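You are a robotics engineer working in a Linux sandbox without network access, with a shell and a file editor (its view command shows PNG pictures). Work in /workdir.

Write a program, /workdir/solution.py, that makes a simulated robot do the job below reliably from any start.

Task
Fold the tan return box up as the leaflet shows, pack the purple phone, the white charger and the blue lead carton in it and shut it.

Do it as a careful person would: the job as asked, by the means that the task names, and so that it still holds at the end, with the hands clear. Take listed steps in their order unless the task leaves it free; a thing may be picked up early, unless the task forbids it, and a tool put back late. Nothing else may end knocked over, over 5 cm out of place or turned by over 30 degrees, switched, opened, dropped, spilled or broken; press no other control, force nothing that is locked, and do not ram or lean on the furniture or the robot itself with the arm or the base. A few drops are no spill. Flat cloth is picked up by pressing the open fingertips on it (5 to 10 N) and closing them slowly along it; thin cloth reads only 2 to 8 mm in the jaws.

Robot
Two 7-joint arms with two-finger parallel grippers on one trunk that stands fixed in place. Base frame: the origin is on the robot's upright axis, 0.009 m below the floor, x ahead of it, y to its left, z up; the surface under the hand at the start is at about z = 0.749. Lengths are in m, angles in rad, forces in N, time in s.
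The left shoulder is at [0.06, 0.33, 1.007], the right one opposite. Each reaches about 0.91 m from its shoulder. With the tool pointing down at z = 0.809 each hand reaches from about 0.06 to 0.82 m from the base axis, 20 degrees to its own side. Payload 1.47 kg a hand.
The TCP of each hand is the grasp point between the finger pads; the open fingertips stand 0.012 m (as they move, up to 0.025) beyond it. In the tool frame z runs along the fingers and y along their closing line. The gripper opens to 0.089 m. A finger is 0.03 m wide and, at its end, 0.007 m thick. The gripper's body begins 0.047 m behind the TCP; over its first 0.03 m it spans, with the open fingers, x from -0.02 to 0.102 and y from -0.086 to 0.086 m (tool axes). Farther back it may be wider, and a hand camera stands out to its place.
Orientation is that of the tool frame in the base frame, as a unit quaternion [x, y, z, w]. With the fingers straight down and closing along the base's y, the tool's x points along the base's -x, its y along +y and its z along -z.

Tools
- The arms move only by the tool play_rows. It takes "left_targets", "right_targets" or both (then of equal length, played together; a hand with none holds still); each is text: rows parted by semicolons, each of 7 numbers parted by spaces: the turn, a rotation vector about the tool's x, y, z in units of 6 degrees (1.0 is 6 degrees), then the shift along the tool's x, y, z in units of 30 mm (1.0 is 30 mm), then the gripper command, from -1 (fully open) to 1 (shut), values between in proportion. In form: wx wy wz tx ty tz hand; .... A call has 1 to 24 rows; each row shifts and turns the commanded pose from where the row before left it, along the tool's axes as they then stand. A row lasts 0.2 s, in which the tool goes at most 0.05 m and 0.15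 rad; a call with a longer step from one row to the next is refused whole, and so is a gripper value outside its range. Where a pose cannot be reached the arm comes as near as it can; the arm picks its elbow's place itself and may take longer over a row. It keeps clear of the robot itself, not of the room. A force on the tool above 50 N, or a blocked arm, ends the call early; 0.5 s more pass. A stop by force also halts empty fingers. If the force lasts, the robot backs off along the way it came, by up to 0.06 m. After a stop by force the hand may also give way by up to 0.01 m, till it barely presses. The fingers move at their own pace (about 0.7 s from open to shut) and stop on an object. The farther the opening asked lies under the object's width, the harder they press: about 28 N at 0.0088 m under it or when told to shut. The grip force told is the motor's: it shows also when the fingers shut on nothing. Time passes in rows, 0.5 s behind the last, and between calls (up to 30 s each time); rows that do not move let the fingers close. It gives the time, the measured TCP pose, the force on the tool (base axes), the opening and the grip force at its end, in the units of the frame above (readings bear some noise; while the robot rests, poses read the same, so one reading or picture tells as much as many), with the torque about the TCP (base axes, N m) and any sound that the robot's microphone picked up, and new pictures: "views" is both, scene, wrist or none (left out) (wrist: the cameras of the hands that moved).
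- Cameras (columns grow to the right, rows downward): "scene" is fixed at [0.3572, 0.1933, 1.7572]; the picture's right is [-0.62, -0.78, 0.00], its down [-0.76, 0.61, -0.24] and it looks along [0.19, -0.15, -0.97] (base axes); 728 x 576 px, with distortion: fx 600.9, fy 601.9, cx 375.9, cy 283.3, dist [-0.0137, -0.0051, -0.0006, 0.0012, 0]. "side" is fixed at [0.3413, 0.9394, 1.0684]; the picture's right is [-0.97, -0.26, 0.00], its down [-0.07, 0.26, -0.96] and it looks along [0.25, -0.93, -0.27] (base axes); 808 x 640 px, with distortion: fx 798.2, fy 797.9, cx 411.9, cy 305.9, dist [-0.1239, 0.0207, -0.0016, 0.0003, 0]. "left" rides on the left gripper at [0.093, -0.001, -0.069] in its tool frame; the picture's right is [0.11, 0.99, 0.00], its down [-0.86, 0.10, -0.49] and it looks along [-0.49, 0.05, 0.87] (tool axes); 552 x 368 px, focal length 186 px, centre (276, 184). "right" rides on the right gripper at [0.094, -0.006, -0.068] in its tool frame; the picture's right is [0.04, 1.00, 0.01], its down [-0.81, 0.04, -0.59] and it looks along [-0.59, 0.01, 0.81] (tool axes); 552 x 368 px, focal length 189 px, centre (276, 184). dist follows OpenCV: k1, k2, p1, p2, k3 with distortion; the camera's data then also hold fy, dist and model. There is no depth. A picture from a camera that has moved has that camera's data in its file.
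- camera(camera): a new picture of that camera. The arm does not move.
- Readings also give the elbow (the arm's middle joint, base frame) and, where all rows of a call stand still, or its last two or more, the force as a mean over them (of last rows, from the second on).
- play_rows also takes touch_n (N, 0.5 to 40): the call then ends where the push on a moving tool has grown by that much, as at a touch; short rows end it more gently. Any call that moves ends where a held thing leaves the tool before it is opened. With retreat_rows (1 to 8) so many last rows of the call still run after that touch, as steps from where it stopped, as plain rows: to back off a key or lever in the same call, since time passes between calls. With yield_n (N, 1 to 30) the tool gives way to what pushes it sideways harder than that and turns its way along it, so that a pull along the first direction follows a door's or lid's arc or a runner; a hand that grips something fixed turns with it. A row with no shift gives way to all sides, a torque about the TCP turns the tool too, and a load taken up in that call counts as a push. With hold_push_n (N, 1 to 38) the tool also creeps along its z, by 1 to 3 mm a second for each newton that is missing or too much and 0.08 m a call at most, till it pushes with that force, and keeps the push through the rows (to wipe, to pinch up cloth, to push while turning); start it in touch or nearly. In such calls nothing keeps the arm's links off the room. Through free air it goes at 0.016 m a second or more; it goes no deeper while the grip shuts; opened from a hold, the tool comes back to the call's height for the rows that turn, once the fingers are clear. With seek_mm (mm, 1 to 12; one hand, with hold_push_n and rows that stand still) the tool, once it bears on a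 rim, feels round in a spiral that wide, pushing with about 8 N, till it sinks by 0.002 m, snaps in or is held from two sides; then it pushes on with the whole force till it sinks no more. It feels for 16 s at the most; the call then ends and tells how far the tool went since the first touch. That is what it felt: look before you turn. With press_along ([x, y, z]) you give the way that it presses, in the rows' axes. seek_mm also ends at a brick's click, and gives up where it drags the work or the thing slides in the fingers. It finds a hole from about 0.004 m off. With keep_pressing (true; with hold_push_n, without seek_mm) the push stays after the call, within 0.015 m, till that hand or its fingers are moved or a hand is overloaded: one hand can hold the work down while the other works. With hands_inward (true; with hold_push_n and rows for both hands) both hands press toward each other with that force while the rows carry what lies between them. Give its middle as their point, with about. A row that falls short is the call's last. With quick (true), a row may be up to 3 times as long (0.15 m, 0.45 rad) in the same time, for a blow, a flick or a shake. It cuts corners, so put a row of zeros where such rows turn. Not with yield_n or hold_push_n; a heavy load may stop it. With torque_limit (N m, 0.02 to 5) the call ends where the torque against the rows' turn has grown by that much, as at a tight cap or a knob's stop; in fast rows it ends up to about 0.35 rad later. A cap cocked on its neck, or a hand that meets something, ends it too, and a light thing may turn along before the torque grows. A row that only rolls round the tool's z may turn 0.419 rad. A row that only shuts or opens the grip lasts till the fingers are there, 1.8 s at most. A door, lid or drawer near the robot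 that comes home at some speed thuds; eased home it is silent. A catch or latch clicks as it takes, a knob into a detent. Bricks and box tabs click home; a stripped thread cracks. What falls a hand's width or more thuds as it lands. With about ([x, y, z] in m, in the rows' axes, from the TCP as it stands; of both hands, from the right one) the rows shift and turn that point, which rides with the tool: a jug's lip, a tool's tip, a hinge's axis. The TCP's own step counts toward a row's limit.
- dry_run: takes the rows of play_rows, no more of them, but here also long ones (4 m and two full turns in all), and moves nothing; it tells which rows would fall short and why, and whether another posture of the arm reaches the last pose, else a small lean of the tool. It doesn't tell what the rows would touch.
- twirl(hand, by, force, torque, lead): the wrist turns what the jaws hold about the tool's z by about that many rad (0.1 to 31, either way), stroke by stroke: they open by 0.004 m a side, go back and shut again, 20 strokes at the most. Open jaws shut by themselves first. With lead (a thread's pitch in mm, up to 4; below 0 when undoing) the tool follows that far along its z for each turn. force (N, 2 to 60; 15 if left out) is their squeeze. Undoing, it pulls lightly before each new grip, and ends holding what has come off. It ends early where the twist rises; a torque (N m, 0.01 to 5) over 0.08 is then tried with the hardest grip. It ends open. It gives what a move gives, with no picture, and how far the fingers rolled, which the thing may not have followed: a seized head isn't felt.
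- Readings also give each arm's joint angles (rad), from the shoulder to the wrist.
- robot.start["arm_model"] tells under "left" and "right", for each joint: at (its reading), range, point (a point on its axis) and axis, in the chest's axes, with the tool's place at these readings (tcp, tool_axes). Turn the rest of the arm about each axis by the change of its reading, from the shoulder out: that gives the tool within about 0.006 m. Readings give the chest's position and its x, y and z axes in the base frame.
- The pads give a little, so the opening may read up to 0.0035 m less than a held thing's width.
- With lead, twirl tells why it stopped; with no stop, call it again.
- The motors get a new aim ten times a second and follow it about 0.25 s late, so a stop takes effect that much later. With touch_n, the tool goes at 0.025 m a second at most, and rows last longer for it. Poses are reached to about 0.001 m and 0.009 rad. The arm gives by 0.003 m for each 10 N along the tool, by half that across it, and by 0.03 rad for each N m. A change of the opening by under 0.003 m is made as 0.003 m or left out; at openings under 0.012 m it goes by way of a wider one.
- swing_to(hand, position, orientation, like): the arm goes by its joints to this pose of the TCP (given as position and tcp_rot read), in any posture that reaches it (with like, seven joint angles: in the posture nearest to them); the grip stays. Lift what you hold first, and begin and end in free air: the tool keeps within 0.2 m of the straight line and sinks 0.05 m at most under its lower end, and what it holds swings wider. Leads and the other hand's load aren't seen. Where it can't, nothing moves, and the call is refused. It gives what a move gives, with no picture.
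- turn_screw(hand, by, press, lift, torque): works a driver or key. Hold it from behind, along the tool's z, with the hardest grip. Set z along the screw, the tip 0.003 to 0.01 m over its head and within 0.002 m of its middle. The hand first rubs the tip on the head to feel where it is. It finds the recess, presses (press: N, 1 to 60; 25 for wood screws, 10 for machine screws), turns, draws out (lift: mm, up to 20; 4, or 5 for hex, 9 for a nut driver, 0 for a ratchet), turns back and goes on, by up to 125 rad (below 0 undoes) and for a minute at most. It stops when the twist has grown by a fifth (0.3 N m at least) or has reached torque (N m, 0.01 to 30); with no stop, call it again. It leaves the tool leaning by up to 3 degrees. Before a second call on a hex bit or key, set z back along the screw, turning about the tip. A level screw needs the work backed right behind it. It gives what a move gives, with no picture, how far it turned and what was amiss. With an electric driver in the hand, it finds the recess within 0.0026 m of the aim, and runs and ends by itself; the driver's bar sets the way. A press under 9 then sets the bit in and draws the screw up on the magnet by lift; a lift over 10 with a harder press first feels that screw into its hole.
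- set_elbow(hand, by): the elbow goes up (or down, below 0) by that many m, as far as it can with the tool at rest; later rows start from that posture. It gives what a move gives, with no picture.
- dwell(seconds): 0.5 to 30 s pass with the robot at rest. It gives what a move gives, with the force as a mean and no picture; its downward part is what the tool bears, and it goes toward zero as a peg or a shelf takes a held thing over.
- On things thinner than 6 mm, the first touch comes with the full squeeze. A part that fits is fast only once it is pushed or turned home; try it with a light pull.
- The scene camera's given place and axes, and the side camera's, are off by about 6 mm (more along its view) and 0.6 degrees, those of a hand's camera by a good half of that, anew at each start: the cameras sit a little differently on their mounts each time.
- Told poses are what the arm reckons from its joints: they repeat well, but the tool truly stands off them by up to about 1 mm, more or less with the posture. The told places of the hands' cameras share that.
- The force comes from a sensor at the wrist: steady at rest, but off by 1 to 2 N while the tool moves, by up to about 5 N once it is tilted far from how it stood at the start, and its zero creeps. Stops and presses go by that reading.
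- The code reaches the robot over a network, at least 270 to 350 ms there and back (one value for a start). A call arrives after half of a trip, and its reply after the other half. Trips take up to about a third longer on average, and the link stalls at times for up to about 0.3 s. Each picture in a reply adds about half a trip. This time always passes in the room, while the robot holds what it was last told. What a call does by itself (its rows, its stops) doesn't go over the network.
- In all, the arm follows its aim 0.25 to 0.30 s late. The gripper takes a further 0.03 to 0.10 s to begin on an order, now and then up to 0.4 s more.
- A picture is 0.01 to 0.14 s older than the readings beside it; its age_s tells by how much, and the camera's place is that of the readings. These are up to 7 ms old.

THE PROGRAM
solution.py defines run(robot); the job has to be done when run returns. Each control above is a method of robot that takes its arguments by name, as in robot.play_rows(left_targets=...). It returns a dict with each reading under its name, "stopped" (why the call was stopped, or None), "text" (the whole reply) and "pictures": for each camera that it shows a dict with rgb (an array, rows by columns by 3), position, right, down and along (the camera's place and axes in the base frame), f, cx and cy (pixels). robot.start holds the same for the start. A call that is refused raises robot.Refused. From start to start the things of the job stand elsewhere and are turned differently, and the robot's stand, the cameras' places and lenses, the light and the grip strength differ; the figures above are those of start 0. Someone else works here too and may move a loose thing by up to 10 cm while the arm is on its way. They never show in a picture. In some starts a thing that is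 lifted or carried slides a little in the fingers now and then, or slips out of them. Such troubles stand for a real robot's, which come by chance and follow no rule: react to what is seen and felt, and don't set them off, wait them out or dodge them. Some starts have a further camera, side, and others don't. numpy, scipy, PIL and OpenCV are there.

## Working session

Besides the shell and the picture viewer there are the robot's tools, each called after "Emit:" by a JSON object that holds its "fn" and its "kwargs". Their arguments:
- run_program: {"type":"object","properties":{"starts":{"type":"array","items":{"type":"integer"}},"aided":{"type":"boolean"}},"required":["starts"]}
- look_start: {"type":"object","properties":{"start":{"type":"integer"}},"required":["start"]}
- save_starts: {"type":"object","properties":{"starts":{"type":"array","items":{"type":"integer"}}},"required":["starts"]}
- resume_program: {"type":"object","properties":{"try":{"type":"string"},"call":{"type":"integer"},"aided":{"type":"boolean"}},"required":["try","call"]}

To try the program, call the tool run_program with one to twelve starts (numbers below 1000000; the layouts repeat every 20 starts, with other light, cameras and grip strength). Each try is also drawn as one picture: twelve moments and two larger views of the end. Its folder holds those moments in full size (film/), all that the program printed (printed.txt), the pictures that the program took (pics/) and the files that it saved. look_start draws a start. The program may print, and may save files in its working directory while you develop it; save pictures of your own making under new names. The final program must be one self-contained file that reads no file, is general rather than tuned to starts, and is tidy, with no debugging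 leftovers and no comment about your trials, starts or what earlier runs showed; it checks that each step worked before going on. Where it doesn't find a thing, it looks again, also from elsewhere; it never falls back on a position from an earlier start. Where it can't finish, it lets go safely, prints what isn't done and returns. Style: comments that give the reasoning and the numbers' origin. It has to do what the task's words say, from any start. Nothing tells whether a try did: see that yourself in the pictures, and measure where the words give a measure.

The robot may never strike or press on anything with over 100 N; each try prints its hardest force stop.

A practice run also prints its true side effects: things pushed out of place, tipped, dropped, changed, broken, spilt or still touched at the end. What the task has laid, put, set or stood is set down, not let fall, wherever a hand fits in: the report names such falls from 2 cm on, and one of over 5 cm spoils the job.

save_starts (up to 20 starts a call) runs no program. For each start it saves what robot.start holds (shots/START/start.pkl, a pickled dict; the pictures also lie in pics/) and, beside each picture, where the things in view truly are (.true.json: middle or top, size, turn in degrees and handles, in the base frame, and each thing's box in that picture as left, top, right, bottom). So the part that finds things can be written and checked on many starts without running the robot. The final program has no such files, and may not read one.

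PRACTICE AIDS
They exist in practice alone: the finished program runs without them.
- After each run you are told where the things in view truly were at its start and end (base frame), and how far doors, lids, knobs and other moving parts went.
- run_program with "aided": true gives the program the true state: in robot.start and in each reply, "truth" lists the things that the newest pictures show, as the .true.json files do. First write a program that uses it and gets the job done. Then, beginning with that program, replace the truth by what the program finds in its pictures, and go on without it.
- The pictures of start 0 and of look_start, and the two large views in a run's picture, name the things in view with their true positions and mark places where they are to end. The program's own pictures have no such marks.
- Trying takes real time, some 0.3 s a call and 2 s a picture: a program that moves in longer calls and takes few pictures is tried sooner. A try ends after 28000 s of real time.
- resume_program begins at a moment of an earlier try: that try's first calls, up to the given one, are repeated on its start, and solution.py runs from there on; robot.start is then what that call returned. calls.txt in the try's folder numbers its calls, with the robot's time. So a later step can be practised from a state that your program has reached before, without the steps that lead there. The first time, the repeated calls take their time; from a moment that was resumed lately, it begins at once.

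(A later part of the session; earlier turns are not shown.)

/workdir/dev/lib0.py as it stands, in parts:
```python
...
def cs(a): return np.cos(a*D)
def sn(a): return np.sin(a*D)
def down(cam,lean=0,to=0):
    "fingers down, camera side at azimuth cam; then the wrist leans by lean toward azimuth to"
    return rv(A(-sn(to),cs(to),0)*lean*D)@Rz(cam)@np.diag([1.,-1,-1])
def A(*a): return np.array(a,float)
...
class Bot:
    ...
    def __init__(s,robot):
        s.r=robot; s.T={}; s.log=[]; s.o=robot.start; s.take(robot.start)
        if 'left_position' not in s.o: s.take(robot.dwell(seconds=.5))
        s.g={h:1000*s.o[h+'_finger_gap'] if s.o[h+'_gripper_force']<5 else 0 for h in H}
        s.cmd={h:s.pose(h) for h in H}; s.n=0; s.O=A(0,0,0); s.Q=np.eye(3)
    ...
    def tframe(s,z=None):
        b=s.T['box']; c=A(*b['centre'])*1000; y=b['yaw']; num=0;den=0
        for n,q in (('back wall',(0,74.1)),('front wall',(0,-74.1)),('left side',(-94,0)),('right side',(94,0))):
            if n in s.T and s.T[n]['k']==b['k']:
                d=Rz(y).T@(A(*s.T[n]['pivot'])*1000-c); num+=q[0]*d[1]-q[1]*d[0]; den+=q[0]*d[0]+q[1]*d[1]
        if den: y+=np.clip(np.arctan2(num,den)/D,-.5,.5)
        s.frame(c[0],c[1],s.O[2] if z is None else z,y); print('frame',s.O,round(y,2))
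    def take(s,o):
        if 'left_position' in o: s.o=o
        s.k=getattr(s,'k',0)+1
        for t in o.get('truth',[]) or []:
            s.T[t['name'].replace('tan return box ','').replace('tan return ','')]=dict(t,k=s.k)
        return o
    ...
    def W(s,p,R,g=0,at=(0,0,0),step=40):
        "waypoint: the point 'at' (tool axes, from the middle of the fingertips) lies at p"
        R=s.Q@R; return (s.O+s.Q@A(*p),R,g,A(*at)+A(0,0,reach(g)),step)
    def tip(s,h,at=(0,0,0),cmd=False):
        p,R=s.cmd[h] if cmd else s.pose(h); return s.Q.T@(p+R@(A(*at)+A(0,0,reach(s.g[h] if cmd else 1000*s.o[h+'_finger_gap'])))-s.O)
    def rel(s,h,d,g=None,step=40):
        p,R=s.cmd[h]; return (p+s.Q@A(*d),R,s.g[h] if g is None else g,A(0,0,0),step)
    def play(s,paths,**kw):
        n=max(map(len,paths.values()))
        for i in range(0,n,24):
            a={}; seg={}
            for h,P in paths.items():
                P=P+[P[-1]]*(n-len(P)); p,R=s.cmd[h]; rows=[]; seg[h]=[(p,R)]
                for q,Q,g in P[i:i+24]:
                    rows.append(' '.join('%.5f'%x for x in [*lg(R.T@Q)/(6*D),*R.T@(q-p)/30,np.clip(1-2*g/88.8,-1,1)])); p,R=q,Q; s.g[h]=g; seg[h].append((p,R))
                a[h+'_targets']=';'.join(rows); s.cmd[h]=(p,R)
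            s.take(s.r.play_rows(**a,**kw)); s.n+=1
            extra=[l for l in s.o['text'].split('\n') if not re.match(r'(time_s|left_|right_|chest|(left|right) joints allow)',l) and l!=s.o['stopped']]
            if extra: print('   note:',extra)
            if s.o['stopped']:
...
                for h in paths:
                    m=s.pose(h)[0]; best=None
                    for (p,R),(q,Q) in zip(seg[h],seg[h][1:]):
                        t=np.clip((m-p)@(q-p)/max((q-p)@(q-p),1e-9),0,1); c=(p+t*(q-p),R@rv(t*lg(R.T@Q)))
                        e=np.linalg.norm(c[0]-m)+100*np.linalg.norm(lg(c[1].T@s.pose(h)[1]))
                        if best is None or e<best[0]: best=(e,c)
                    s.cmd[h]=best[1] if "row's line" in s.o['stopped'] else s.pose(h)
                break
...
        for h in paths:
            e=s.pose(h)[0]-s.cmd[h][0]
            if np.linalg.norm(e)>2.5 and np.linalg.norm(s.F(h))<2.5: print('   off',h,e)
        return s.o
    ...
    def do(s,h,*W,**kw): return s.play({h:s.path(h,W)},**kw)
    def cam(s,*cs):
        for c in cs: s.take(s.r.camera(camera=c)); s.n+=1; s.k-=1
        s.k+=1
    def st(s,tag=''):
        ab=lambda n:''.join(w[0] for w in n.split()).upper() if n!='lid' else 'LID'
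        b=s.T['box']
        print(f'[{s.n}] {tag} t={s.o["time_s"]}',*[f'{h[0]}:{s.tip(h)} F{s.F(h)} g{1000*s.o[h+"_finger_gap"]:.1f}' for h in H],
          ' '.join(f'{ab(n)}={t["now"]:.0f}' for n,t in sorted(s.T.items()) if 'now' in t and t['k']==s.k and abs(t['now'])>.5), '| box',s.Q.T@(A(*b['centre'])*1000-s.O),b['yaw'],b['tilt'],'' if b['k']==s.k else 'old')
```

```bash
cd /workdir; python3 - <<'E'
s=open('dev/lib0.py').read()
s=s.replace("""        for h in paths:
            e=s.pose""","""        s.log.append(({k:v for k,v in s.o.items() if k not in('pictures',)},dict(s.cmd),list(paths),kw)); pickle.dump(s.log,open('log.pkl','wb'))
        for h in paths:
            e=s.pose""").replace("s.r=robot; s.T={};","s.r=robot; s.T={}; s.log=[];").replace("print('   stopped:',s.o['stopped'][:200])","print('   stopped:',s.o['stopped'][:32] if 'as much as was asked' in s.o['stopped'] else s.o['stopped'])").replace(",'\\n       ',\n",",\n")
open('dev/lib0.py','w').write(s)
E
cat > dev/e2.py <<'E'
def run(robot):
    b=Bot(robot); b.cam('side'); b.tframe(749); W=b.W
    RL=down(60,15,70)
    b.do('left',W((50,55,40),RL),W((50,55,9),RL))
    b.do('left',*[b.rel('left',(-k*.7,0,0)) for k in range(10)],hold_push_n=30,keep_pressing=True); b.st('press')
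    for name,R,g,off,pre in (('inner',down(-90,4,180),70,35,5),('inner',down(-90,3,180),70,35,8)):
        print('=====',name)
        at=R.T@A(-off,0,0); at[2]=0
        e=-132+(b.Q.T@(A(*b.T['box']['centre'])*1000-b.O))[0]
        b.do('right',W((e-5,-20,50),R,g,at),W((e-5,-20,6),R,g,at))
        b.do('right',W((e-5,-20,-5),R,g,at,2),touch_n=3); b.st('table')
        z0=b.tip('right',at,True)[2]-.3
        u0=e+pre
        b.do('right',W((u0,-20,z0),R,g,at,2)); b.st('edge'); print(b.tip('right',at))
        r=-94-u0
        for a in (5,10,15,20,30,40,50):
            b.do('right',W((-94-r*cs(a),-20,z0+r*sn(a)),R,g,at,2)); b.st(f'arc {a}')
        b.cam('side','right')
        b.do('right',b.rel('right',(-25,0,0),step=4)); b.st('release')
        if b.T['left side']['now']>5: break
    b.take(robot.dwell(seconds=10)); b.st('dwell')
    b.take(robot.dwell(seconds=20)); b.st('dwell')
E
cat dev/lib0.py dev/e2.py > solution.py
cat > p <<'E'
#!/bin/bash
cd /workdir; d=$(ls -d runs/*/ | tail -${1:-1} | head -1); echo $d; cut -c1-220 ${d}printed.txt | grep -v '^ *$'
E
chmod +x p
```

```text
(no output)
```

Emit:
{"fn": "resume_program", "kwargs": {"try": "003_start0", "call": 2, "aided": true}}

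```text
start 0: the program ran to its end; ended at 86 s after 31 calls; force stops 0; side effects: return box is still touched; picture: runs/005_start0/film.png
truly, at the start (base frame, m): tan return box middle [0.558, 0.165, 0.751], turned 2.0 degrees; purple phone middle [0.631, -0.121, 0.784], turned 4.0 degrees; tan return box inside top [0.558, 0.166, 0.752], turned 2.0 degrees; white charger middle [0.559, -0.155, 0.766], turned 148.0 degrees; blue lead carton middle [0.484, -0.155, 0.765], turned 112.0 degrees; tan return box back wall middle [0.555, 0.258, 0.751], turned to -0.0 degrees (shut 90.0, open 0.0); tan return box right back ear middle [0.668, 0.26, 0.751], turned to 0.0 degrees (shut 90.0, open 0.0); tan return box lid middle [0.553, 0.346, 0.751], turned to 0.0 degrees (shut 90.0, open 0.0); tan return box right lid wing middle [0.656, 0.351, 0.751], turned to 0.0 degrees (shut 90.0, open 0.0); tan return box right side middle [0.671, 0.168, 0.751], turned to 0.0 degrees (shut 90.0, open 0.0); tan return box left back ear middle [0.443, 0.254, 0.751], turned to 0.0 degrees (shut 90.0, open 0.0); red job board middle [0.564, -0.139, 0.762], turned -74.0 degrees; tan return box left lid wing middle [0.449, 0.345, 0.751], turned to 0.0 degrees (shut 90.0, open 0.0); tan return box lid flap middle [0.55, 0.429, 0.751], turned to 0.0 degrees (shut 90.0, open 0.0); tan return box left side middle [0.445, 0.161, 0.751], turned to 0.0 degrees (shut 90.0, open 0.0); tan return box front wall middle [0.561, 0.071, 0.751], turned to -0.0 degrees (shut 90.0, open 0.0)
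truly, at the end (base frame, m): tan return box middle [0.563, 0.16, 0.751], turned 3.0 degrees; purple phone middle [0.631, -0.121, 0.784], turned 4.0 degrees; tan return box inside top [0.563, 0.162, 0.752], turned 3.0 degrees; white charger middle [0.559, -0.155, 0.766], turned 148.0 degrees; blue lead carton middle [0.484, -0.155, 0.765], turned 112.0 degrees; tan return box left side middle [0.45, 0.155, 0.754], turned to 11.2 degrees (shut 90.0, open 0.0); tan return box back wall middle [0.558, 0.253, 0.751], turned to 0.5 degrees (shut 90.0, open 0.0); tan return box right back ear middle [0.671, 0.258, 0.751], turned to 1.5 degrees (shut 90.0, open 0.0); tan return box left front ear middle [0.455, 0.06, 0.754], turned to -0.1 degrees (shut 90.0, open 0.0); tan return box right side middle [0.676, 0.166, 0.751], turned to 0.1 degrees (shut 90.0, open 0.0); tan return box left back ear middle [0.446, 0.247, 0.755], turned to 1.4 degrees (shut 90.0, open 0.0); tan return box lid middle [0.554, 0.341, 0.751], turned to -0.3 degrees (shut 90.0, open 0.0); tan return box right lid wing middle [0.657, 0.349, 0.751], turned to 0.0 degrees (shut 90.0, open 0.0); tan return box front wall middle [0.568, 0.067, 0.751], turned to 0.0 degrees (shut 90.0, open 0.0); tan return box wall top middle [0.569, 0.045, 0.751], turned to 0.1 degrees (shut 90.0, open 0.0); tan return box inner wall middle [0.57, 0.023, 0.751], turned to 0.0 degrees (shut 90.0, open 0.0)
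truly, parts that move: tan return box back wall turns from 90 (shut) to 0 (open) degrees: -0 at the start, -0 to 3 on the way, 0.5 at the end; tan return box right back ear turns from 90 (shut) to 0 (open) degrees: 0 at the start, 0 to 2.8 on the way, 1.5 at the end; tan return box lid turns from 90 (shut) to 0 (open) degrees: 0 at the start, -0.3 to 0 on the way, -0.3 at the end; tan return box right lid wing turns from 90 (shut) to 0 (open) degrees: 0 at the start, 0 to 0 on the way, 0 at the end; tan return box right side turns from 90 (shut) to 0 (open) degrees: 0 at the start, 0 to 0.1 on the way, 0.1 at the end; tan return box left back ear turns from 90 (shut) to 0 (open) degrees: 0 at the start, 0 to 1.8 on the way, 1.4 at the end; tan return box left lid wing turns from 90 (shut) to 0 (open) degrees: 0 at the start, 0 to 0 on the way, 0 at the end; tan return box lid flap turns from 90 (shut) to 0 (open) degrees: 0 at the start, 0 to 0 on the way, 0 at the end
2.9 -3.1  4. ] 2.0 2 
[12] arc 40 t=30.7 l:[53.9 52.4  6.2] F[ 2.9  4.  27.9] g0.0 r:[-90.4 -22.3  17.2] F[-10.2  -4.5  -2.2] g71.6 BW=3 LBE=2 LS=13 RBE=3 | box [ 2.9 -3.1  6. ] 2.0 3 
[13] arc 50 t=32.3 l:[54.3 52.2  5.9] F[ 1.5  4.4 29.6] g0.0 r:[-79.8 -20.1  26.1] F[-0.4  0.  -0.1] g70.0 BW=1 LBE=1 LS=3 RBE=2 | box [ 3.9 -4.1  2. ] 2.0 0 
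[16] release t=35.6 l:[54.3 52.2  5.9] F[ 2.   4.  29.3] g0.0 r:[-104.5  -20.1   25.8] F[-0.1  0.   0.1] g70.0 BW=1 LBE=1 LS=3 RBE=2 | box [ 3.9 -4.1  2. ] 2.0 0 
===== inner
   stopped: stopped in row 5 (right hand): t
[18] table t=38.9 l:[54.2 52.2  5.9] F[ 2.   4.1 29.4] g0.0 r:[-98.3 -20.8   2.1] F[-0.3 -0.2  0.5] g70.0 BW=1 LBE=1 LS=3 RBE=2 | box [ 3.9 -4.1  2. ] 2.0 0 
[19] edge t=41.2 l:[54.2 52.1  5.9] F[ 2.4  4.  29. ] g0.0 r:[-91.3 -20.1   2. ] F[-9.8 -2.8  3.3] g71.9 BW=1 LBE=1 LS=2 RBE=2 | box [ 3.9 -4.1  2. ] 2.0 0 
[-126.2  -20.4    0.5]
[20] arc 5 t=42.5 l:[54.2 52.1  5.9] F[ 2.3  3.8 28.9] g0.0 r:[-91.5 -20.1   2.1] F[-8.9 -2.6  0.2] g71.6 BW=1 LBE=1 LS=3 RBE=2 | box [ 3.9 -4.1  2. ] 2.0 0 
[21] arc 10 t=43.7 l:[54.3 52.1  5.9] F[ 2.6  4.  28.9] g0.0 r:[-91.2 -20.    3.9] F[-9.9 -2.5 -0.2] g71.6 BW=1 LBE=1 LS=6 RBE=2 | box [ 3.9 -4.1  2. ] 3.0 0 
[22] arc 15 t=45.0 l:[54.4 52.   5.9] F[ 2.5  3.8 28.8] g0.0 r:[-91.  -20.2   4.9] F[-9.7 -2.3 -0.7] g71.6 BW=1 LBE=1 LS=7 RBE=2 | box [ 3.9 -4.1  2. ] 3.0 0 
[23] arc 20 t=46.2 l:[54.5 52.   5.9] F[ 2.7  3.6 28.8] g0.0 r:[-90.7 -20.5   7.5] F[-9.2 -2.1 -1.3] g71.6 BW=1 LBE=1 LS=11 RBE=2 | box [ 3.9 -4.1  2. ] 3.0 0 
[24] arc 30 t=47.8 l:[54.5 51.7  5.8] F[ 3.   3.4 28.7] g0.0 r:[-89.6 -21.1  10.1] F[-10.7  -3.   -1.8] g71.6 BW=1 LBE=1 LS=16 RBE=2 | box [ 4.9 -4.1  2. ] 3.0 0 
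[25] arc 40 t=49.2 l:[54.7 51.7  5.8] F[ 3.3  3.5 28.6] g0.0 r:[-88.1 -21.1  13.9] F[-11.9  -4.3  -1.7] g71.9 BW=1 LBE=1 LS=21 RBE=2 | box [ 4.9 -5.1  2. ] 3.0 0 
[26] arc 50 t=50.7 l:[54.8 51.7  5.8] F[ 3.8  3.6 28.1] g0.0 r:[-85.2 -21.2  18.6] F[-14.1  -5.9   1.5] g72.3 BW=1 LBE=1 LS=30 RBE=2 | box [ 4.9 -5.1  2. ] 3.0 0 
[29] release t=54.1 l:[55.  51.7  5.8] F[ 3.3  3.8 28.7] g0.0 r:[-101.2  -20.6   22.2] F[-0.3 -0.2 -0.1] g70.0 LBE=1 LS=11 RBE=2 | box [ 4.9 -5.1  2. ] 3.0 0 
[29] dwell t=64.9 l:[54.9 51.6  5.8] F[ 3.3  3.7 28.7] g0.0 r:[-101.3  -20.5   22. ] F[-0.1 -0.2 -0.1] g70.0 LBE=1 LS=11 RBE=2 | box [ 4.9 -5.1  2. ] 3.0 0 
[29] dwell t=85.7 l:[54.6 51.4  5.8] F[ 3.1  3.5 28.5] g0.0 r:[-101.3  -20.5   22. ] F[-0.4  0.   0.1] g70.0 LBE=1 LS=11 RBE=2 | box [ 4.9 -5.1  2. ] 3.0 0
```

```bash
cd /workdir; ./p | head -16; cat > v <<'E'
#!/usr/bin/env python3
"v run pattern [cols] [scale] [x0 y0 x1 y1]"
import sys,glob,cv2,numpy as np,re
a=sys.argv
d=sorted(glob.glob('/workdir/runs/*/'))[-1] if a[1]=='-' else glob.glob(f'/workdir/runs/{int(a[1]):03d}_*/')[0]
f=[x for x in sorted(glob.glob(d+'pics/*.png')+glob.glob(d+'*.png')+glob.glob(d+'film/*.png')) if re.search(a[2],x[len(d):]) and '/000_' not in x]
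cols=int(a[3]) if len(a)>3 else 3; sc=float(a[4]) if len(a)>4 else 1
ims=[]
for x in f:
    im=cv2.imread(x)
    if len(a)>5 and ('side' in x or 'scene' in x or 'film' in x): x0,y0,x1,y1=map(int,a[5:9]); im=im[y0:y1,x0:x1]
    im=(255*(im/255.)**.75).astype(np.uint8)
    im=cv2.resize(im,None,fx=sc,fy=sc,interpolation=cv2.INTER_CUBIC if sc>1 else cv2.INTER_AREA); cv2.putText(im,x.split('/')[-1][:-4],(3,14),0,.5,(0,255,0),1); ims.append(im)
h=max(i.shape[0] for i in ims); w=max(i.shape[1] for i in ims); cols=min(cols,len(ims))
o=np.zeros((h*-(-len(ims)//cols),w*cols,3),np.uint8)
for k,i in enumerate(ims): o[k//cols*h:k//cols*h+i.shape[0],k%cols*w:k%cols*w+i.shape[1]]=i
cv2.imwrite('/workdir/dev/a.png',o); print(len(f),o.shape)
E
chmod +x v; ./v - 'pics' 2 1.3 150 200 700 560
```

```text
runs/005_start0/
frame [558. 165. 749.] 1.55
[3] press t=15.7 l:[52.1 54.1  5.8] F[ 0.3  5.8 26.6] g0.0 r:[ -80.5 -249.8  219.9] F[0.  0.2 0.1] g60.1  | box [ 1. -1.  2.] 2.0 0 
===== inner
   stopped: stopped in row 6 (right hand): t
[5] table t=20.6 l:[52.4 53.2  5.7] F[-0.3  5.6 28.3] g0.0 r:[-101.3  -20.3    2.7] F[-0.1  0.   0.1] g70.0  | box [ 0.9 -2.   2. ] 1.0 0 
[6] edge t=22.8 l:[52.4 53.   5.7] F[ 0.1  5.1 27.9] g0.0 r:[-95.2 -20.4   2.4] F[-7.5 -2.1  2. ] g71.6  | box [ 0.9 -2.   2. ] 1.0 0 
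[-130.   -20.6    0.3]
[7] arc 5 t=24.0 l:[52.7 52.8  5.7] F[ 0.7  4.9 27.7] g0.0 r:[-95.1 -20.4   3.4] F[-6.7 -1.7 -0.6] g71.3 LS=1 | box [ 0.9 -2.   2. ] 1.0 0 
[8] arc 10 t=25.3 l:[52.9 52.7  5.7] F[ 0.7  5.2 28.9] g0.0 r:[-94.8 -21.    5. ] F[-5.6 -1.6 -1.3] g70.9 LS=4 | box [ 0.9 -2.   2. ] 2.0 0 
[9] arc 15 t=26.5 l:[52.9 52.6  5.9] F[ 1.   4.9 28.7] g0.0 r:[-94.2 -21.    6.6] F[-6.2 -2.5 -2.1] g70.9 LS=6 | box [ 1.9 -3.1  2. ] 2.0 0 
[10] arc 20 t=27.8 l:[53.1 52.4  5.9] F[ 1.7  4.6 28.4] g0.0 r:[-93.4 -21.5   8.7] F[-6.4 -1.8 -2.7] g70.9 LS=9 | box [ 1.9 -3.1  2. ] 2.0 0 
[11] arc 30 t=29.3 l:[53.5 52.3  6.1] F[ 2.3  4.2 28.5] g0.0 r:[-92.3 -22.   13.2] F[-7.7 -2.7 -2.6] g71.3 BW=2 LBE=1 LS=11 RBE=2 | box [ 2.9 -3.1  4. ] 2.0 2 
[12] arc 40 t=30.7 l:[53.9 52.4  6.2] F[ 2.9  4.  27.9] g0.0 r:[-90.4 -22.3  17.2] F[-10.2  -4.5  -2.2] g71.6 BW=3 LBE=2 LS=13 RBE=3 | box [ 2.9 -3.1  6. ] 2.0 3 
[13] arc 50 t=32.3 l:[54.3 52.2  5.9] F[ 1.5  4.4 29.6] g0.0 r:[-79.8 -20.1  26.1] F[-0.4  0.  -0.1] g70.0 BW=1 LBE=1 LS=3 RBE=2 | box [ 3.9 -4.1  2. ] 2.0 0 
[16] release t=35.6 l:[54.3 52.2  5.9] F[ 2.   4.  29.3] g0.0 r:[-104.5  -20.1   25.8] F[-0.1  0.   0.1] g70.0 BW=1 LBE=1 LS=3 RBE=2 | box [ 3.9 -4.1  2. ] 2.0 0 
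5 (1434, 1436, 3)
```

View /workdir/dev/a.png

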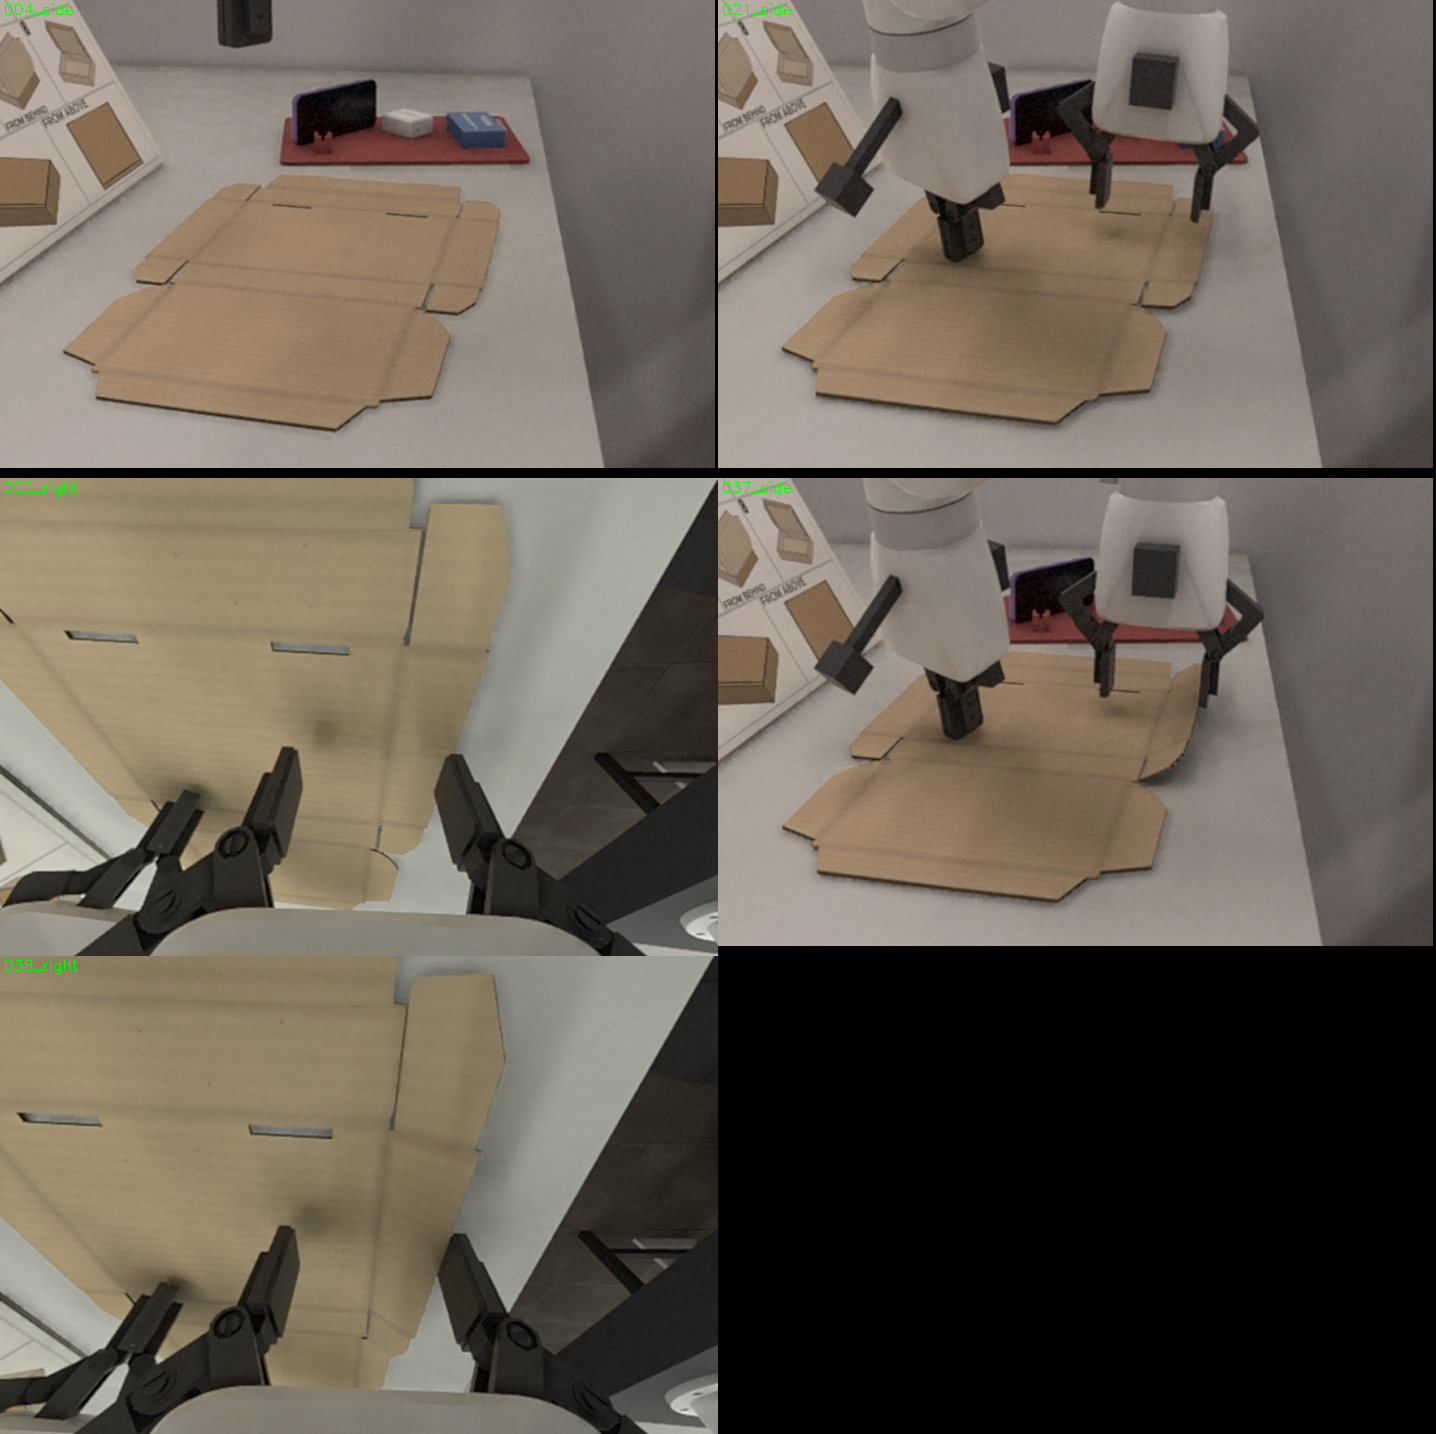

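```bash
cd /workdir; tail -4 runs/005_start0/calls.txt; cat > dev/e2.py <<'E'
def run(robot):
    b=Bot(robot); b.cam('side'); b.tframe(749); W=b.W; b.st()
    R=down(-90,10,180); g=70; at=R.T@A(-35,0,0); at[2]=0
    P=lambda a,r: W((-94-r*cs(a)-1.5*sn(a),-20,1.5+r*sn(a)-1.5*cs(a)),R,g,at,5)
    b.do('right',W((-136,-20,2),R,g,at),W((-129,-20,2),R,g,at,2)); b.st('edge')
    b.do('right',W((-126,-20,7),R,g,at,2)); b.st('up')
    for a,r in ((25,31),(40,31),(60,31)):
        b.do('right',P(a,r)); b.st(f'arc {a}')
    lo=60
    for top in (90,110,120,130,140):
        b.do('right',*[P(a,31) for a in range(lo,top+1,10)]); b.st(f'arc {top}')
        if top==110:
            b.do('right',*[P(a,31) for a in range(top,top-51,-10)]); b.st('  release')
            b.do('right',*[P(a,31) for a in range(top-50,top+1,10)]); b.st(f'again')
            b.take(robot.dwell(seconds=10)); b.st('dwell')
        lo=top-50
        b.do('right',*[P(a,31) for a in range(top,lo-1,-10)]); b.st('  release')
        if b.T['left side']['now']>95: break
    b.take(robot.dwell(seconds=20)); b.st('dwell')
    b.cam('side','right')
E
cat dev/lib0.py dev/e2.py > solution.py
```

```text
30 51.5 s camera
31 54.1 s play_rows
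32 64.9 s dwell
33 85.7 s dwell
```

Emit:
{"fn": "resume_program", "kwargs": {"try": "005_start0", "call": 29, "aided": true}}

```text
start 0: the program ran to its end; ended at 132 s after 22 calls; force stops 0; side effects: return box is still touched; return box left side is still touched; picture: runs/006_start0/film.png
truly, at the start (base frame, m): tan return box middle [0.558, 0.165, 0.751], turned 2.0 degrees; purple phone middle [0.631, -0.121, 0.784], turned 4.0 degrees; tan return box inside top [0.558, 0.166, 0.752], turned 2.0 degrees; white charger middle [0.559, -0.155, 0.766], turned 148.0 degrees; blue lead carton middle [0.484, -0.155, 0.765], turned 112.0 degrees; tan return box back wall middle [0.555, 0.258, 0.751], turned to -0.0 degrees (shut 90.0, open 0.0); tan return box right back ear middle [0.668, 0.26, 0.751], turned to 0.0 degrees (shut 90.0, open 0.0); tan return box lid middle [0.553, 0.346, 0.751], turned to 0.0 degrees (shut 90.0, open 0.0); tan return box right lid wing middle [0.656, 0.351, 0.751], turned to 0.0 degrees (shut 90.0, open 0.0); tan return box right side middle [0.671, 0.168, 0.751], turned to 0.0 degrees (shut 90.0, open 0.0); tan return box left back ear middle [0.443, 0.254, 0.751], turned to 0.0 degrees (shut 90.0, open 0.0); red job board middle [0.564, -0.139, 0.762], turned -74.0 degrees; tan return box left lid wing middle [0.449, 0.345, 0.751], turned to 0.0 degrees (shut 90.0, open 0.0); tan return box lid flap middle [0.55, 0.429, 0.751], turned to 0.0 degrees (shut 90.0, open 0.0); tan return box left side middle [0.445, 0.161, 0.751], turned to 0.0 degrees (shut 90.0, open 0.0); tan return box front wall middle [0.561, 0.071, 0.751], turned to -0.0 degrees (shut 90.0, open 0.0)
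truly, at the end (base frame, m): tan return box middle [0.565, 0.158, 0.751], turned 5.0 degrees; purple phone middle [0.631, -0.121, 0.784], turned 4.0 degrees; tan return box inside top [0.565, 0.159, 0.752], turned 5.0 degrees; white charger middle [0.559, -0.155, 0.766], turned 148.0 degrees; blue lead carton middle [0.484, -0.155, 0.765], turned 112.0 degrees; tan return box left side middle [0.475, 0.15, 0.77], turned to 99.1 degrees (shut 90.0, open 0.0); tan return box back wall middle [0.558, 0.251, 0.751], turned to 0.3 degrees (shut 90.0, open 0.0); tan return box right back ear middle [0.671, 0.259, 0.751], turned to 1.4 degrees (shut 90.0, open 0.0); tan return box right side middle [0.678, 0.167, 0.751], turned to 0.1 degrees (shut 90.0, open 0.0); tan return box left front ear middle [0.482, 0.056, 0.769], turned to -1.3 degrees (shut 90.0, open 0.0); tan return box front wall middle [0.573, 0.065, 0.751], turned to 0.1 degrees (shut 90.0, open 0.0); tan return box left back ear middle [0.467, 0.243, 0.769], turned to -1.4 degrees (shut 90.0, open 0.0); tan return box wall top middle [0.575, 0.042, 0.751], turned to 0.1 degrees (shut 90.0, open 0.0); tan return box lid middle [0.551, 0.338, 0.751], turned to -0.3 degrees (shut 90.0, open 0.0); tan return box right lid wing middle [0.654, 0.349, 0.751], turned to 0.0 degrees (shut 90.0, open 0.0); tan return box inner wall middle [0.576, 0.02, 0.751], turned to 0.1 degrees (shut 90.0, open 0.0)
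truly, parts that move: tan return box back wall turns from 90 (shut) to 0 (open) degrees: -0 at the start, -0 to 3 on the way, 0.3 at the end; tan return box right back ear turns from 90 (shut) to 0 (open) degrees: 0 at the start, 0 to 2.8 on the way, 1.4 at the end; tan return box lid turns from 90 (shut) to 0 (open) degrees: 0 at the start, -0.3 to 0 on the way, -0.3 at the end; tan return box right lid wing turns from 90 (shut) to 0 (open) degrees: 0 at the start, 0 to 0 on the way, 0 at the end; tan return box right side turns from 90 (shut) to 0 (open) degrees: 0 at the start, 0 to 0.1 on the way, 0.1 at the end; tan return box left back ear turns from 90 (shut) to 0 (open) degrees: 0 at the start, -1.4 to 1.8 on the way, -1.4 at the end; tan return box left lid wing turns from 90 (shut) to 0 (open) degrees: 0 at the start, 0 to 0 on the way, 0 at the end; tan return box lid flap turns from 90 (shut) to 0 (open) degrees: 0 at the start, 0 to 0 on the way, 0 at the end
 54.4  5.7] F[ 5.4  3.7 28.3] g0.0 r:[-72.3 -17.6  38.6] F[-6.1 -0.7  2.4] g71.3 LBE=1 LS=68 RBE=2 | box [ 0.9 -2.   2. ] 4.0 0 
[7] arc 90 t=61.5 l:[51.6 54.1  5.9] F[ 5.4  3.3 28.5] g0.0 r:[-56.1 -18.8  41.7] F[-4.3  0.5  0. ] g70.9 LBE=1 LS=94 RBE=2 | box [ 1.9 -2.1  2. ] 4.0 0 
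   off right [8.3 0.6 3.5]
[8]   release t=64.7 l:[51.6 54.1  5.9] F[ 5.2  3.5 28.4] g0.0 r:[-76.  -19.7  29.9] F[-1.3 -0.9  0.2] g70.0 LBE=1 LS=60 RBE=2 | box [ 1.9 -2.1  2. ] 4.0 0 
[9] arc 110 t=68.6 l:[51.5 53.9  5.9] F[ 5.1  3.1 28.3] g0.0 r:[-44.3 -19.5  41. ] F[-4.7 -0.5 -1.1] g70.9 LBE=1 LS=112 RBE=2 | box [ 1.9 -3.1  2. ] 4.0 0 
   off right [8.8 0.2 4.2]
[10]   release t=72.4 l:[51.5 53.9  5.9] F[ 5.4  3.1 28.4] g0.0 r:[-67.6 -20.1  37.9] F[-1.8 -0.4 -0.4] g70.0 LBE=1 LS=74 RBE=2 | box [ 1.9 -3.1  2. ] 4.0 0 
[11] again t=75.5 l:[51.5 53.8  5.9] F[ 5.6  3.  28.2] g0.0 r:[-42.2 -19.5  42.1] F[-4.2 -0.4 -0.8] g70.3 LBE=1 LS=114 RBE=2 | box [ 1.9 -3.1  2. ] 4.0 0 
[11] dwell t=86.3 l:[51.4 53.7  5.9] F[ 5.2  3.  28.3] g0.0 r:[-41.9 -19.9  42.2] F[-3.9 -0.8 -0.7] g70.3 LBE=1 LS=114 RBE=2 | box [ 2.9 -3.1  2. ] 4.0 0 
   off right [8.7 0.7 3.6]
[12]   release t=90.1 l:[51.4 53.7  5.9] F[ 5.1  3.  28.2] g0.0 r:[-67.7 -19.6  37.3] F[-0.9 -0.3  0.2] g70.0 LBE=1 LS=74 RBE=2 | box [ 2.9 -3.1  2. ] 4.0 0 
[13] arc 120 t=93.6 l:[51.4 53.6  5.9] F[ 5.2  2.8 28.3] g0.0 r:[-38.  -19.5  40. ] F[-4.2 -0.5 -0.3] g70.9 LBE=1 LS=122 RBE=2 | box [ 2.9 -3.1  2. ] 4.0 0 
   off right [8.9 0.6 3.9]
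[14]   release t=96.7 l:[51.3 53.6  5.9] F[ 5.1  2.8 28.3] g0.0 r:[-62.7 -19.7  40.1] F[-1.3 -0.4  0.2] g70.0 LBE=1 LS=83 RBE=2 | box [ 2.9 -3.1  2. ] 4.0 0 
[15] arc 130 t=100.1 l:[51.3 53.6  5.9] F[ 5.   2.9 28.5] g0.0 r:[-32.9 -19.2  36.8] F[-3.7 -0.4  0.2] g70.3 LS=130 RBE=2 | box [ 2.9 -3.1  2. ] 5.0 0 
   off right [7.9 0.3 3.5]
[16]   release t=103.2 l:[51.1 53.6  5.9] F[ 5.3  2.6 27.8] g0.0 r:[-58.6 -19.9  41.4] F[-1.3 -0.6 -0.4] g70.0 LS=90 RBE=2 | box [ 2.9 -3.1  2. ] 5.0 0 
[17] arc 140 t=106.7 l:[51.1 53.6  5.9] F[ 5.2  2.8 28.1] g0.0 r:[-30.5 -19.2  34.7] F[-5.4 -1.4  1.2] g70.9 LBE=-1 LFE=-1 LS=135 RBE=2 | box [ 2.9 -3.1  2. ] 5.0 0 
   off right [8.5 0.6 4.2]
[18]   release t=109.7 l:[51.1 53.6  5.9] F[ 5.1  2.9 28.3] g0.0 r:[-52.6 -19.7  42.8] F[-1.3 -0.8  0. ] g70.0 LBE=-1 LFE=-1 LS=99 RBE=2 | box [ 2.9 -3.1  2. ] 5.0 0 
[18] dwell t=130.6 l:[50.9 53.5  5.9] F[ 4.7  2.7 28.5] g0.0 r:[-52.6 -19.6  42.9] F[-2.  -1.4 -0.3] g70.3 LBE=-1 LFE=-1 LS=99 RBE=1 | box [ 1.9 -3.1  2. ] 5.0 0
```

```bash
cd /workdir; ./p | head -12
```

```text
runs/006_start0/
frame [563. 161. 749.] 2.73
[1]  t=51.0 l:[51.1 54.8  5.8] F[ 4.2  3.4 27.9] g0.0 r:[-90.  -15.1  19.2] F[-14.1  -5.7   1.6] g72.9 BW=1 LBE=1 LS=30 RBE=2 | box [0. 0. 2.] 3.0 0 
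[2] edge t=53.8 l:[51.2 54.5  5.8] F[ 4.8  3.9 28.3] g0.0 r:[-94.8 -16.8  10.4] F[-10.5  -0.9   1.4] g71.9 LBE=1 LS=8 RBE=2 | box [ 1. -1.  2.] 3.0 0 
[3] up t=55.2 l:[51.4 54.5  5.8] F[ 5.4  3.5 27.8] g0.0 r:[-93.3 -17.   14.9] F[-14.1  -2.6   1.5] g72.9 LBE=1 LS=15 RBE=2 | box [ 1. -1.  2.] 3.0 0 
[4] arc 25 t=56.5 l:[51.5 54.4  5.8] F[ 5.7  3.7 28. ] g0.0 r:[-90.5 -17.3  21.2] F[-13.8  -2.5   1.8] g72.9 LBE=1 LS=25 RBE=2 | box [ 1. -1.  2.] 3.0 0 
[5] arc 40 t=57.7 l:[51.5 54.4  5.8] F[ 5.6  3.6 28. ] g0.0 r:[-85.1 -17.5  29.8] F[-12.6  -2.5   3.2] g72.3 LBE=1 LS=41 RBE=2 | box [ 1. -1.  2.] 4.0 0 
[6] arc 60 t=59.2 l:[51.6 54.4  5.7] F[ 5.4  3.7 28.3] g0.0 r:[-72.3 -17.6  38.6] F[-6.1 -0.7  2.4] g71.3 LBE=1 LS=68 RBE=2 | box [ 0.9 -2.   2. ] 4.0 0 
[7] arc 90 t=61.5 l:[51.6 54.1  5.9] F[ 5.4  3.3 28.5] g0.0 r:[-56.1 -18.8  41.7] F[-4.3  0.5  0. ] g70.9 LBE=1 LS=94 RBE=2 | box [ 1.9 -2.1  2. ] 4.0 0 
   off right [8.3 0.6 3.5]
[8]   release t=64.7 l:[51.6 54.1  5.9] F[ 5.2  3.5 28.4] g0.0 r:[-76.  -19.7  29.9] F[-1.3 -0.9  0.2] g70.0 LBE=1 LS=60 RBE=2 | box [ 1.9 -2.1  2. ] 4.0 0 
[9] arc 110 t=68.6 l:[51.5 53.9  5.9] F[ 5.1  3.1 28.3] g0.0 r:[-44.3 -19.5  41. ] F[-4.7 -0.5 -1.1] g70.9 LBE=1 LS=112 RBE=2 | box [ 1.9 -3.1  2. ] 4.0 0 
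```

```bash
cd /workdir; tail -4 runs/006_start0/calls.txt; cat > dev/e2.py <<'E'
def run(robot):
    b=Bot(robot); b.cam('side'); b.tframe(749); W=b.W; b.st()
    for k in range(4):
        b.do('right',b.rel('right',(-5,0,0),step=5)); b.st('release')
    b.take(robot.dwell(seconds=10)); b.st('dwell')
    b.take(robot.dwell(seconds=20)); b.st('dwell')
    b.do('right',b.rel('right',(0,0,30)))
    # front ear with the shut fingers
    R=down(-90); 
    def P(a,r=36): # tip centre so that the rectangle 12x30 touches the ear
        n=A(-cs(a),-sn(a)); c=A(-95,-70.8)+r*A(sn(a),-cs(a))+1.5*n
        return W((c[0]+6*np.tanh(5*n[0]),c[1]+14*np.tanh(5*n[1]),14),R,0,step=8)
    b.do('right',W((-125,-105,70),R,0),W((-125,-105,70),R,0),W((-125,-105,70),R,0),W((-125,-105,70),R,0),W((-125,-105,14),R,0))
    for a in (0,30,60,90,110,125,135):
        b.do('right',P(a-10),P(a)); b.st(f'ear {a}')
    b.cam('side','right')
    b.do('right',*[P(a) for a in range(130,30,-10)]); b.st(f'rel')
    b.take(robot.dwell(seconds=20)); b.st('dwell')
    b.cam('side','right')
E
cat dev/lib0.py dev/e2.py > solution.py
```

```text
48 109.7 s play_rows
49 130.6 s dwell
50 130.9 s camera
51 131.4 s camera
```

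Emit:
{"fn": "resume_program", "kwargs": {"try": "006_start0", "call": 49, "aided": true}}

```text
start 0: the program ran to its end; ended at 207 s after 22 calls; force stops 0; side effects: return box is still touched; picture: runs/007_start0/film.png
truly, at the start (base frame, m): tan return box middle [0.558, 0.165, 0.751], turned 2.0 degrees; purple phone middle [0.631, -0.121, 0.784], turned 4.0 degrees; tan return box inside top [0.558, 0.166, 0.752], turned 2.0 degrees; white charger middle [0.559, -0.155, 0.766], turned 148.0 degrees; blue lead carton middle [0.484, -0.155, 0.765], turned 112.0 degrees; tan return box back wall middle [0.555, 0.258, 0.751], turned to -0.0 degrees (shut 90.0, open 0.0); tan return box right back ear middle [0.668, 0.26, 0.751], turned to 0.0 degrees (shut 90.0, open 0.0); tan return box lid middle [0.553, 0.346, 0.751], turned to 0.0 degrees (shut 90.0, open 0.0); tan return box right lid wing middle [0.656, 0.351, 0.751], turned to 0.0 degrees (shut 90.0, open 0.0); tan return box right side middle [0.671, 0.168, 0.751], turned to 0.0 degrees (shut 90.0, open 0.0); tan return box left back ear middle [0.443, 0.254, 0.751], turned to 0.0 degrees (shut 90.0, open 0.0); red job board middle [0.564, -0.139, 0.762], turned -74.0 degrees; tan return box left lid wing middle [0.449, 0.345, 0.751], turned to 0.0 degrees (shut 90.0, open 0.0); tan return box lid flap middle [0.55, 0.429, 0.751], turned to 0.0 degrees (shut 90.0, open 0.0); tan return box left side middle [0.445, 0.161, 0.751], turned to 0.0 degrees (shut 90.0, open 0.0); tan return box front wall middle [0.561, 0.071, 0.751], turned to -0.0 degrees (shut 90.0, open 0.0)
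truly, at the end (base frame, m): tan return box middle [0.565, 0.157, 0.751], turned 5.0 degrees; purple phone middle [0.631, -0.121, 0.784], turned 4.0 degrees; tan return box inside top [0.565, 0.159, 0.752], turned 5.0 degrees; white charger middle [0.559, -0.155, 0.766], turned 148.0 degrees; blue lead carton middle [0.484, -0.155, 0.765], turned 112.0 degrees; tan return box left front ear middle [0.494, 0.074, 0.775], turned to 73.1 degrees (shut 90.0, open 0.0); tan return box back wall middle [0.558, 0.25, 0.751], turned to 0.3 degrees (shut 90.0, open 0.0); tan return box right back ear middle [0.67, 0.258, 0.751], turned to 1.4 degrees (shut 90.0, open 0.0); tan return box wall top middle [0.574, 0.042, 0.751], turned to 0.1 degrees (shut 90.0, open 0.0); tan return box front wall middle [0.572, 0.064, 0.751], turned to 0.1 degrees (shut 90.0, open 0.0); tan return box inner wall middle [0.576, 0.02, 0.751], turned to 0.1 degrees (shut 90.0, open 0.0); tan return box right side middle [0.678, 0.166, 0.751], turned to 0.1 degrees (shut 90.0, open 0.0); tan return box left side middle [0.466, 0.149, 0.769], turned to 74.2 degrees (shut 90.0, open 0.0); tan return box lid middle [0.551, 0.338, 0.751], turned to -0.3 degrees (shut 90.0, open 0.0); tan return box right lid wing middle [0.654, 0.349, 0.751], turned to -0.0 degrees (shut 90.0, open 0.0); tan return box left back ear middle [0.458, 0.241, 0.769], turned to -1.3 degrees (shut 90.0, open 0.0)
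truly, parts that move: tan return box back wall turns from 90 (shut) to 0 (open) degrees: -0 at the start, -0 to 0.6 on the way, 0.3 at the end; tan return box right back ear turns from 90 (shut) to 0 (open) degrees: 0 at the start, 0 to 1.5 on the way, 1.4 at the end; tan return box lid turns from 90 (shut) to 0 (open) degrees: 0 at the start, -0.3 to 0 on the way, -0.3 at the end; tan return box right lid wing turns from 90 (shut) to 0 (open) degrees: 0 at the start, 0 to 0 on the way, -0 at the end; tan return box right side turns from 90 (shut) to 0 (open) degrees: 0 at the start, 0 to 0.1 on the way, 0.1 at the end; tan return box left back ear turns from 90 (shut) to 0 (open) degrees: 0 at the start, -1.4 to 1.4 on the way, -1.3 at the end; tan return box left lid wing turns from 90 (shut) to 0 (open) degrees: 0 at the start, 0 to 0 on the way, 0 at the end; tan return box lid flap turns from 90 (shut) to 0 (open) degrees: 0 at the start, 0 to 0 on the way, 0 at the end
 -0.3] g70.3 LBE=-1 LFE=-1 LS=99 RBE=1 | box [0. 0. 2.] 5.0 0 
[2] release t=132.2 l:[50.9 54.9  5.9] F[ 4.8  2.5 28.7] g0.0 r:[-60.1 -14.9  43.1] F[-1.2 -0.  -0.4] g70.0 LBE=-1 LFE=-1 LS=92 RBE=1 | box [0. 0. 2.] 5.0 0 
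[3] release t=133.2 l:[50.9 54.9  5.9] F[ 4.5  2.4 28.8] g0.0 r:[-64.9 -15.2  42.2] F[-1.1 -0.1 -0.5] g70.0 LBE=-1 LFE=-1 LS=84 RBE=1 | box [0. 0. 2.] 5.0 0 
[4] release t=134.5 l:[50.8 54.9  5.9] F[ 4.8  2.5 28.7] g0.0 r:[-69.5 -15.2  43. ] F[-0.7 -0.4 -0.1] g70.0 LBE=-1 LFE=-1 LS=77 RBE=1 | box [0. 0. 2.] 5.0 0 
[5] release t=135.6 l:[50.8 54.9  5.9] F[ 4.6  2.3 28.7] g0.0 r:[-74.9 -15.1  42.4] F[-0.4 -0.5 -0.1] g70.0 LBE=-1 LFE=-1 LS=76 RBE=1 | box [0. 0. 2.] 5.0 0 
[5] dwell t=146.4 l:[50.7 54.8  5.9] F[ 4.4  2.4 28.7] g0.0 r:[-74.8 -15.1  42.4] F[-0.4 -0.5 -0.1] g70.0 LBE=-1 LFE=-1 LS=76 RBE=1 | box [-0.1 -1.   2. ] 5.0 0 
[5] dwell t=167.3 l:[50.5 54.6  5.9] F[ 4.   2.4 29.1] g0.0 r:[-74.8 -15.1  42.4] F[-0.4 -0.6 -0.1] g70.0 LBE=-1 LFE=-1 LS=76 RBE=1 | box [-0.1 -1.   2. ] 5.0 0 
[8] ear 0 t=172.9 l:[50.5 54.6  5.9] F[ 4.   2.7 28.8] g0.0 r:[-103.1 -106.8   14.2] F[-1.4  0.1 -0.1] g0.0 LBE=-1 LFE=13 LS=88 RBE=1 | box [-0.1 -1.   2. ] 5.0 0 
[9] ear 30 t=174.6 l:[50.5 54.6  5.9] F[ 4.   2.5 29.1] g0.0 r:[ -84.5 -116.8   14. ] F[-1.  -0.6  0.5] g0.0 LBE=-1 LFE=33 LS=89 RBE=1 | box [-0.1 -1.   2. ] 5.0 0 
[10] ear 60 t=176.0 l:[50.4 54.6  5.9] F[ 4.   2.4 28.6] g0.0 r:[ -70.8 -105.    13.8] F[-0.8 -0.9  0. ] g0.0 LBE=-1 LFE=61 LS=87 RBE=1 | box [-0.1 -1.   2. ] 5.0 0 
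[11] ear 90 t=177.5 l:[50.4 54.6  5.9] F[ 3.7  2.5 29.2] g0.0 r:[-59.3 -86.8  13.8] F[-0.7 -1.1  0.3] g0.0 LBE=-1 LFE=92 LS=83 RBE=1 | box [-0.1 -1.   2. ] 5.0 0 
[12] ear 110 t=178.8 l:[50.4 54.6  5.9] F[ 3.9  2.3 28.6] g0.0 r:[-55.5 -73.9  14.2] F[-0.5 -0.9  0.3] g0.0 LBE=-1 LFE=112 LS=79 RBE=1 | box [-0.1 -1.   2. ] 5.0 0 
[13] ear 125 t=180.1 l:[50.4 54.6  5.9] F[ 3.8  2.3 28.8] g0.0 r:[-59.3 -65.5  14.1] F[-0.2 -0.9  0.4] g0.0 LBE=-1 LFE=126 LS=77 RBE=1 | box [-0.1 -1.   2. ] 5.0 0 
[14] ear 135 t=181.5 l:[50.4 54.6  5.9] F[ 3.6  2.5 29. ] g0.0 r:[-61.8 -60.6  14.5] F[ 0.1 -0.6  0.5] g0.0 LBE=-1 LFE=134 LS=75 RBE=1 | box [-0.1 -1.   2. ] 5.0 0 
[17] rel t=185.4 l:[50.4 54.5  5.9] F[ 3.6  2.7 28.8] g0.0 r:[ -79.2 -114.1   14.4] F[-0.4 -0.4 -0.1] g0.0 LBE=-1 LFE=73 LS=74 RBE=1 | box [-0.1 -1.   2. ] 5.0 0 
[17] dwell t=206.2 l:[50.1 54.6  5.8] F[ 3.2  2.6 29.2] g0.0 r:[ -78.9 -114.    14.5] F[-0.4 -0.2  0. ] g0.0 LBE=-1 LFE=73 LS=74 RBE=1 | box [-0.1 -1.   2. ] 5.0 0
```

```bash
cd /workdir; ./p | head -6; ./v - 'pics' 2 1.3 150 200 700 560
```

```text
runs/007_start0/
frame [565. 158. 749.] 4.5
[1]  t=130.6 l:[50.9 55.   5.8] F[ 4.8  2.5 28.5] g0.0 r:[-55.  -14.8  42.8] F[-2.  -1.3 -0.3] g70.3 LBE=-1 LFE=-1 LS=99 RBE=1 | box [0. 0. 2.] 5.0 0 
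[2] release t=132.2 l:[50.9 54.9  5.9] F[ 4.8  2.5 28.7] g0.0 r:[-60.1 -14.9  43.1] F[-1.2 -0.  -0.4] g70.0 LBE=-1 LFE=-1 LS=92 RBE=1 | box [0. 0. 2.] 5.0 0 
[3] release t=133.2 l:[50.9 54.9  5.9] F[ 4.5  2.4 28.8] g0.0 r:[-64.9 -15.2  42.2] F[-1.1 -0.1 -0.5] g70.0 LBE=-1 LFE=-1 LS=84 RBE=1 | box [0. 0. 2.] 5.0 0 
[4] release t=134.5 l:[50.8 54.9  5.9] F[ 4.8  2.5 28.7] g0.0 r:[-69.5 -15.2  43. ] F[-0.7 -0.4 -0.1] g70.0 LBE=-1 LFE=-1 LS=77 RBE=1 | box [0. 0. 2.] 5.0 0 
5 (1434, 1436, 3)
```

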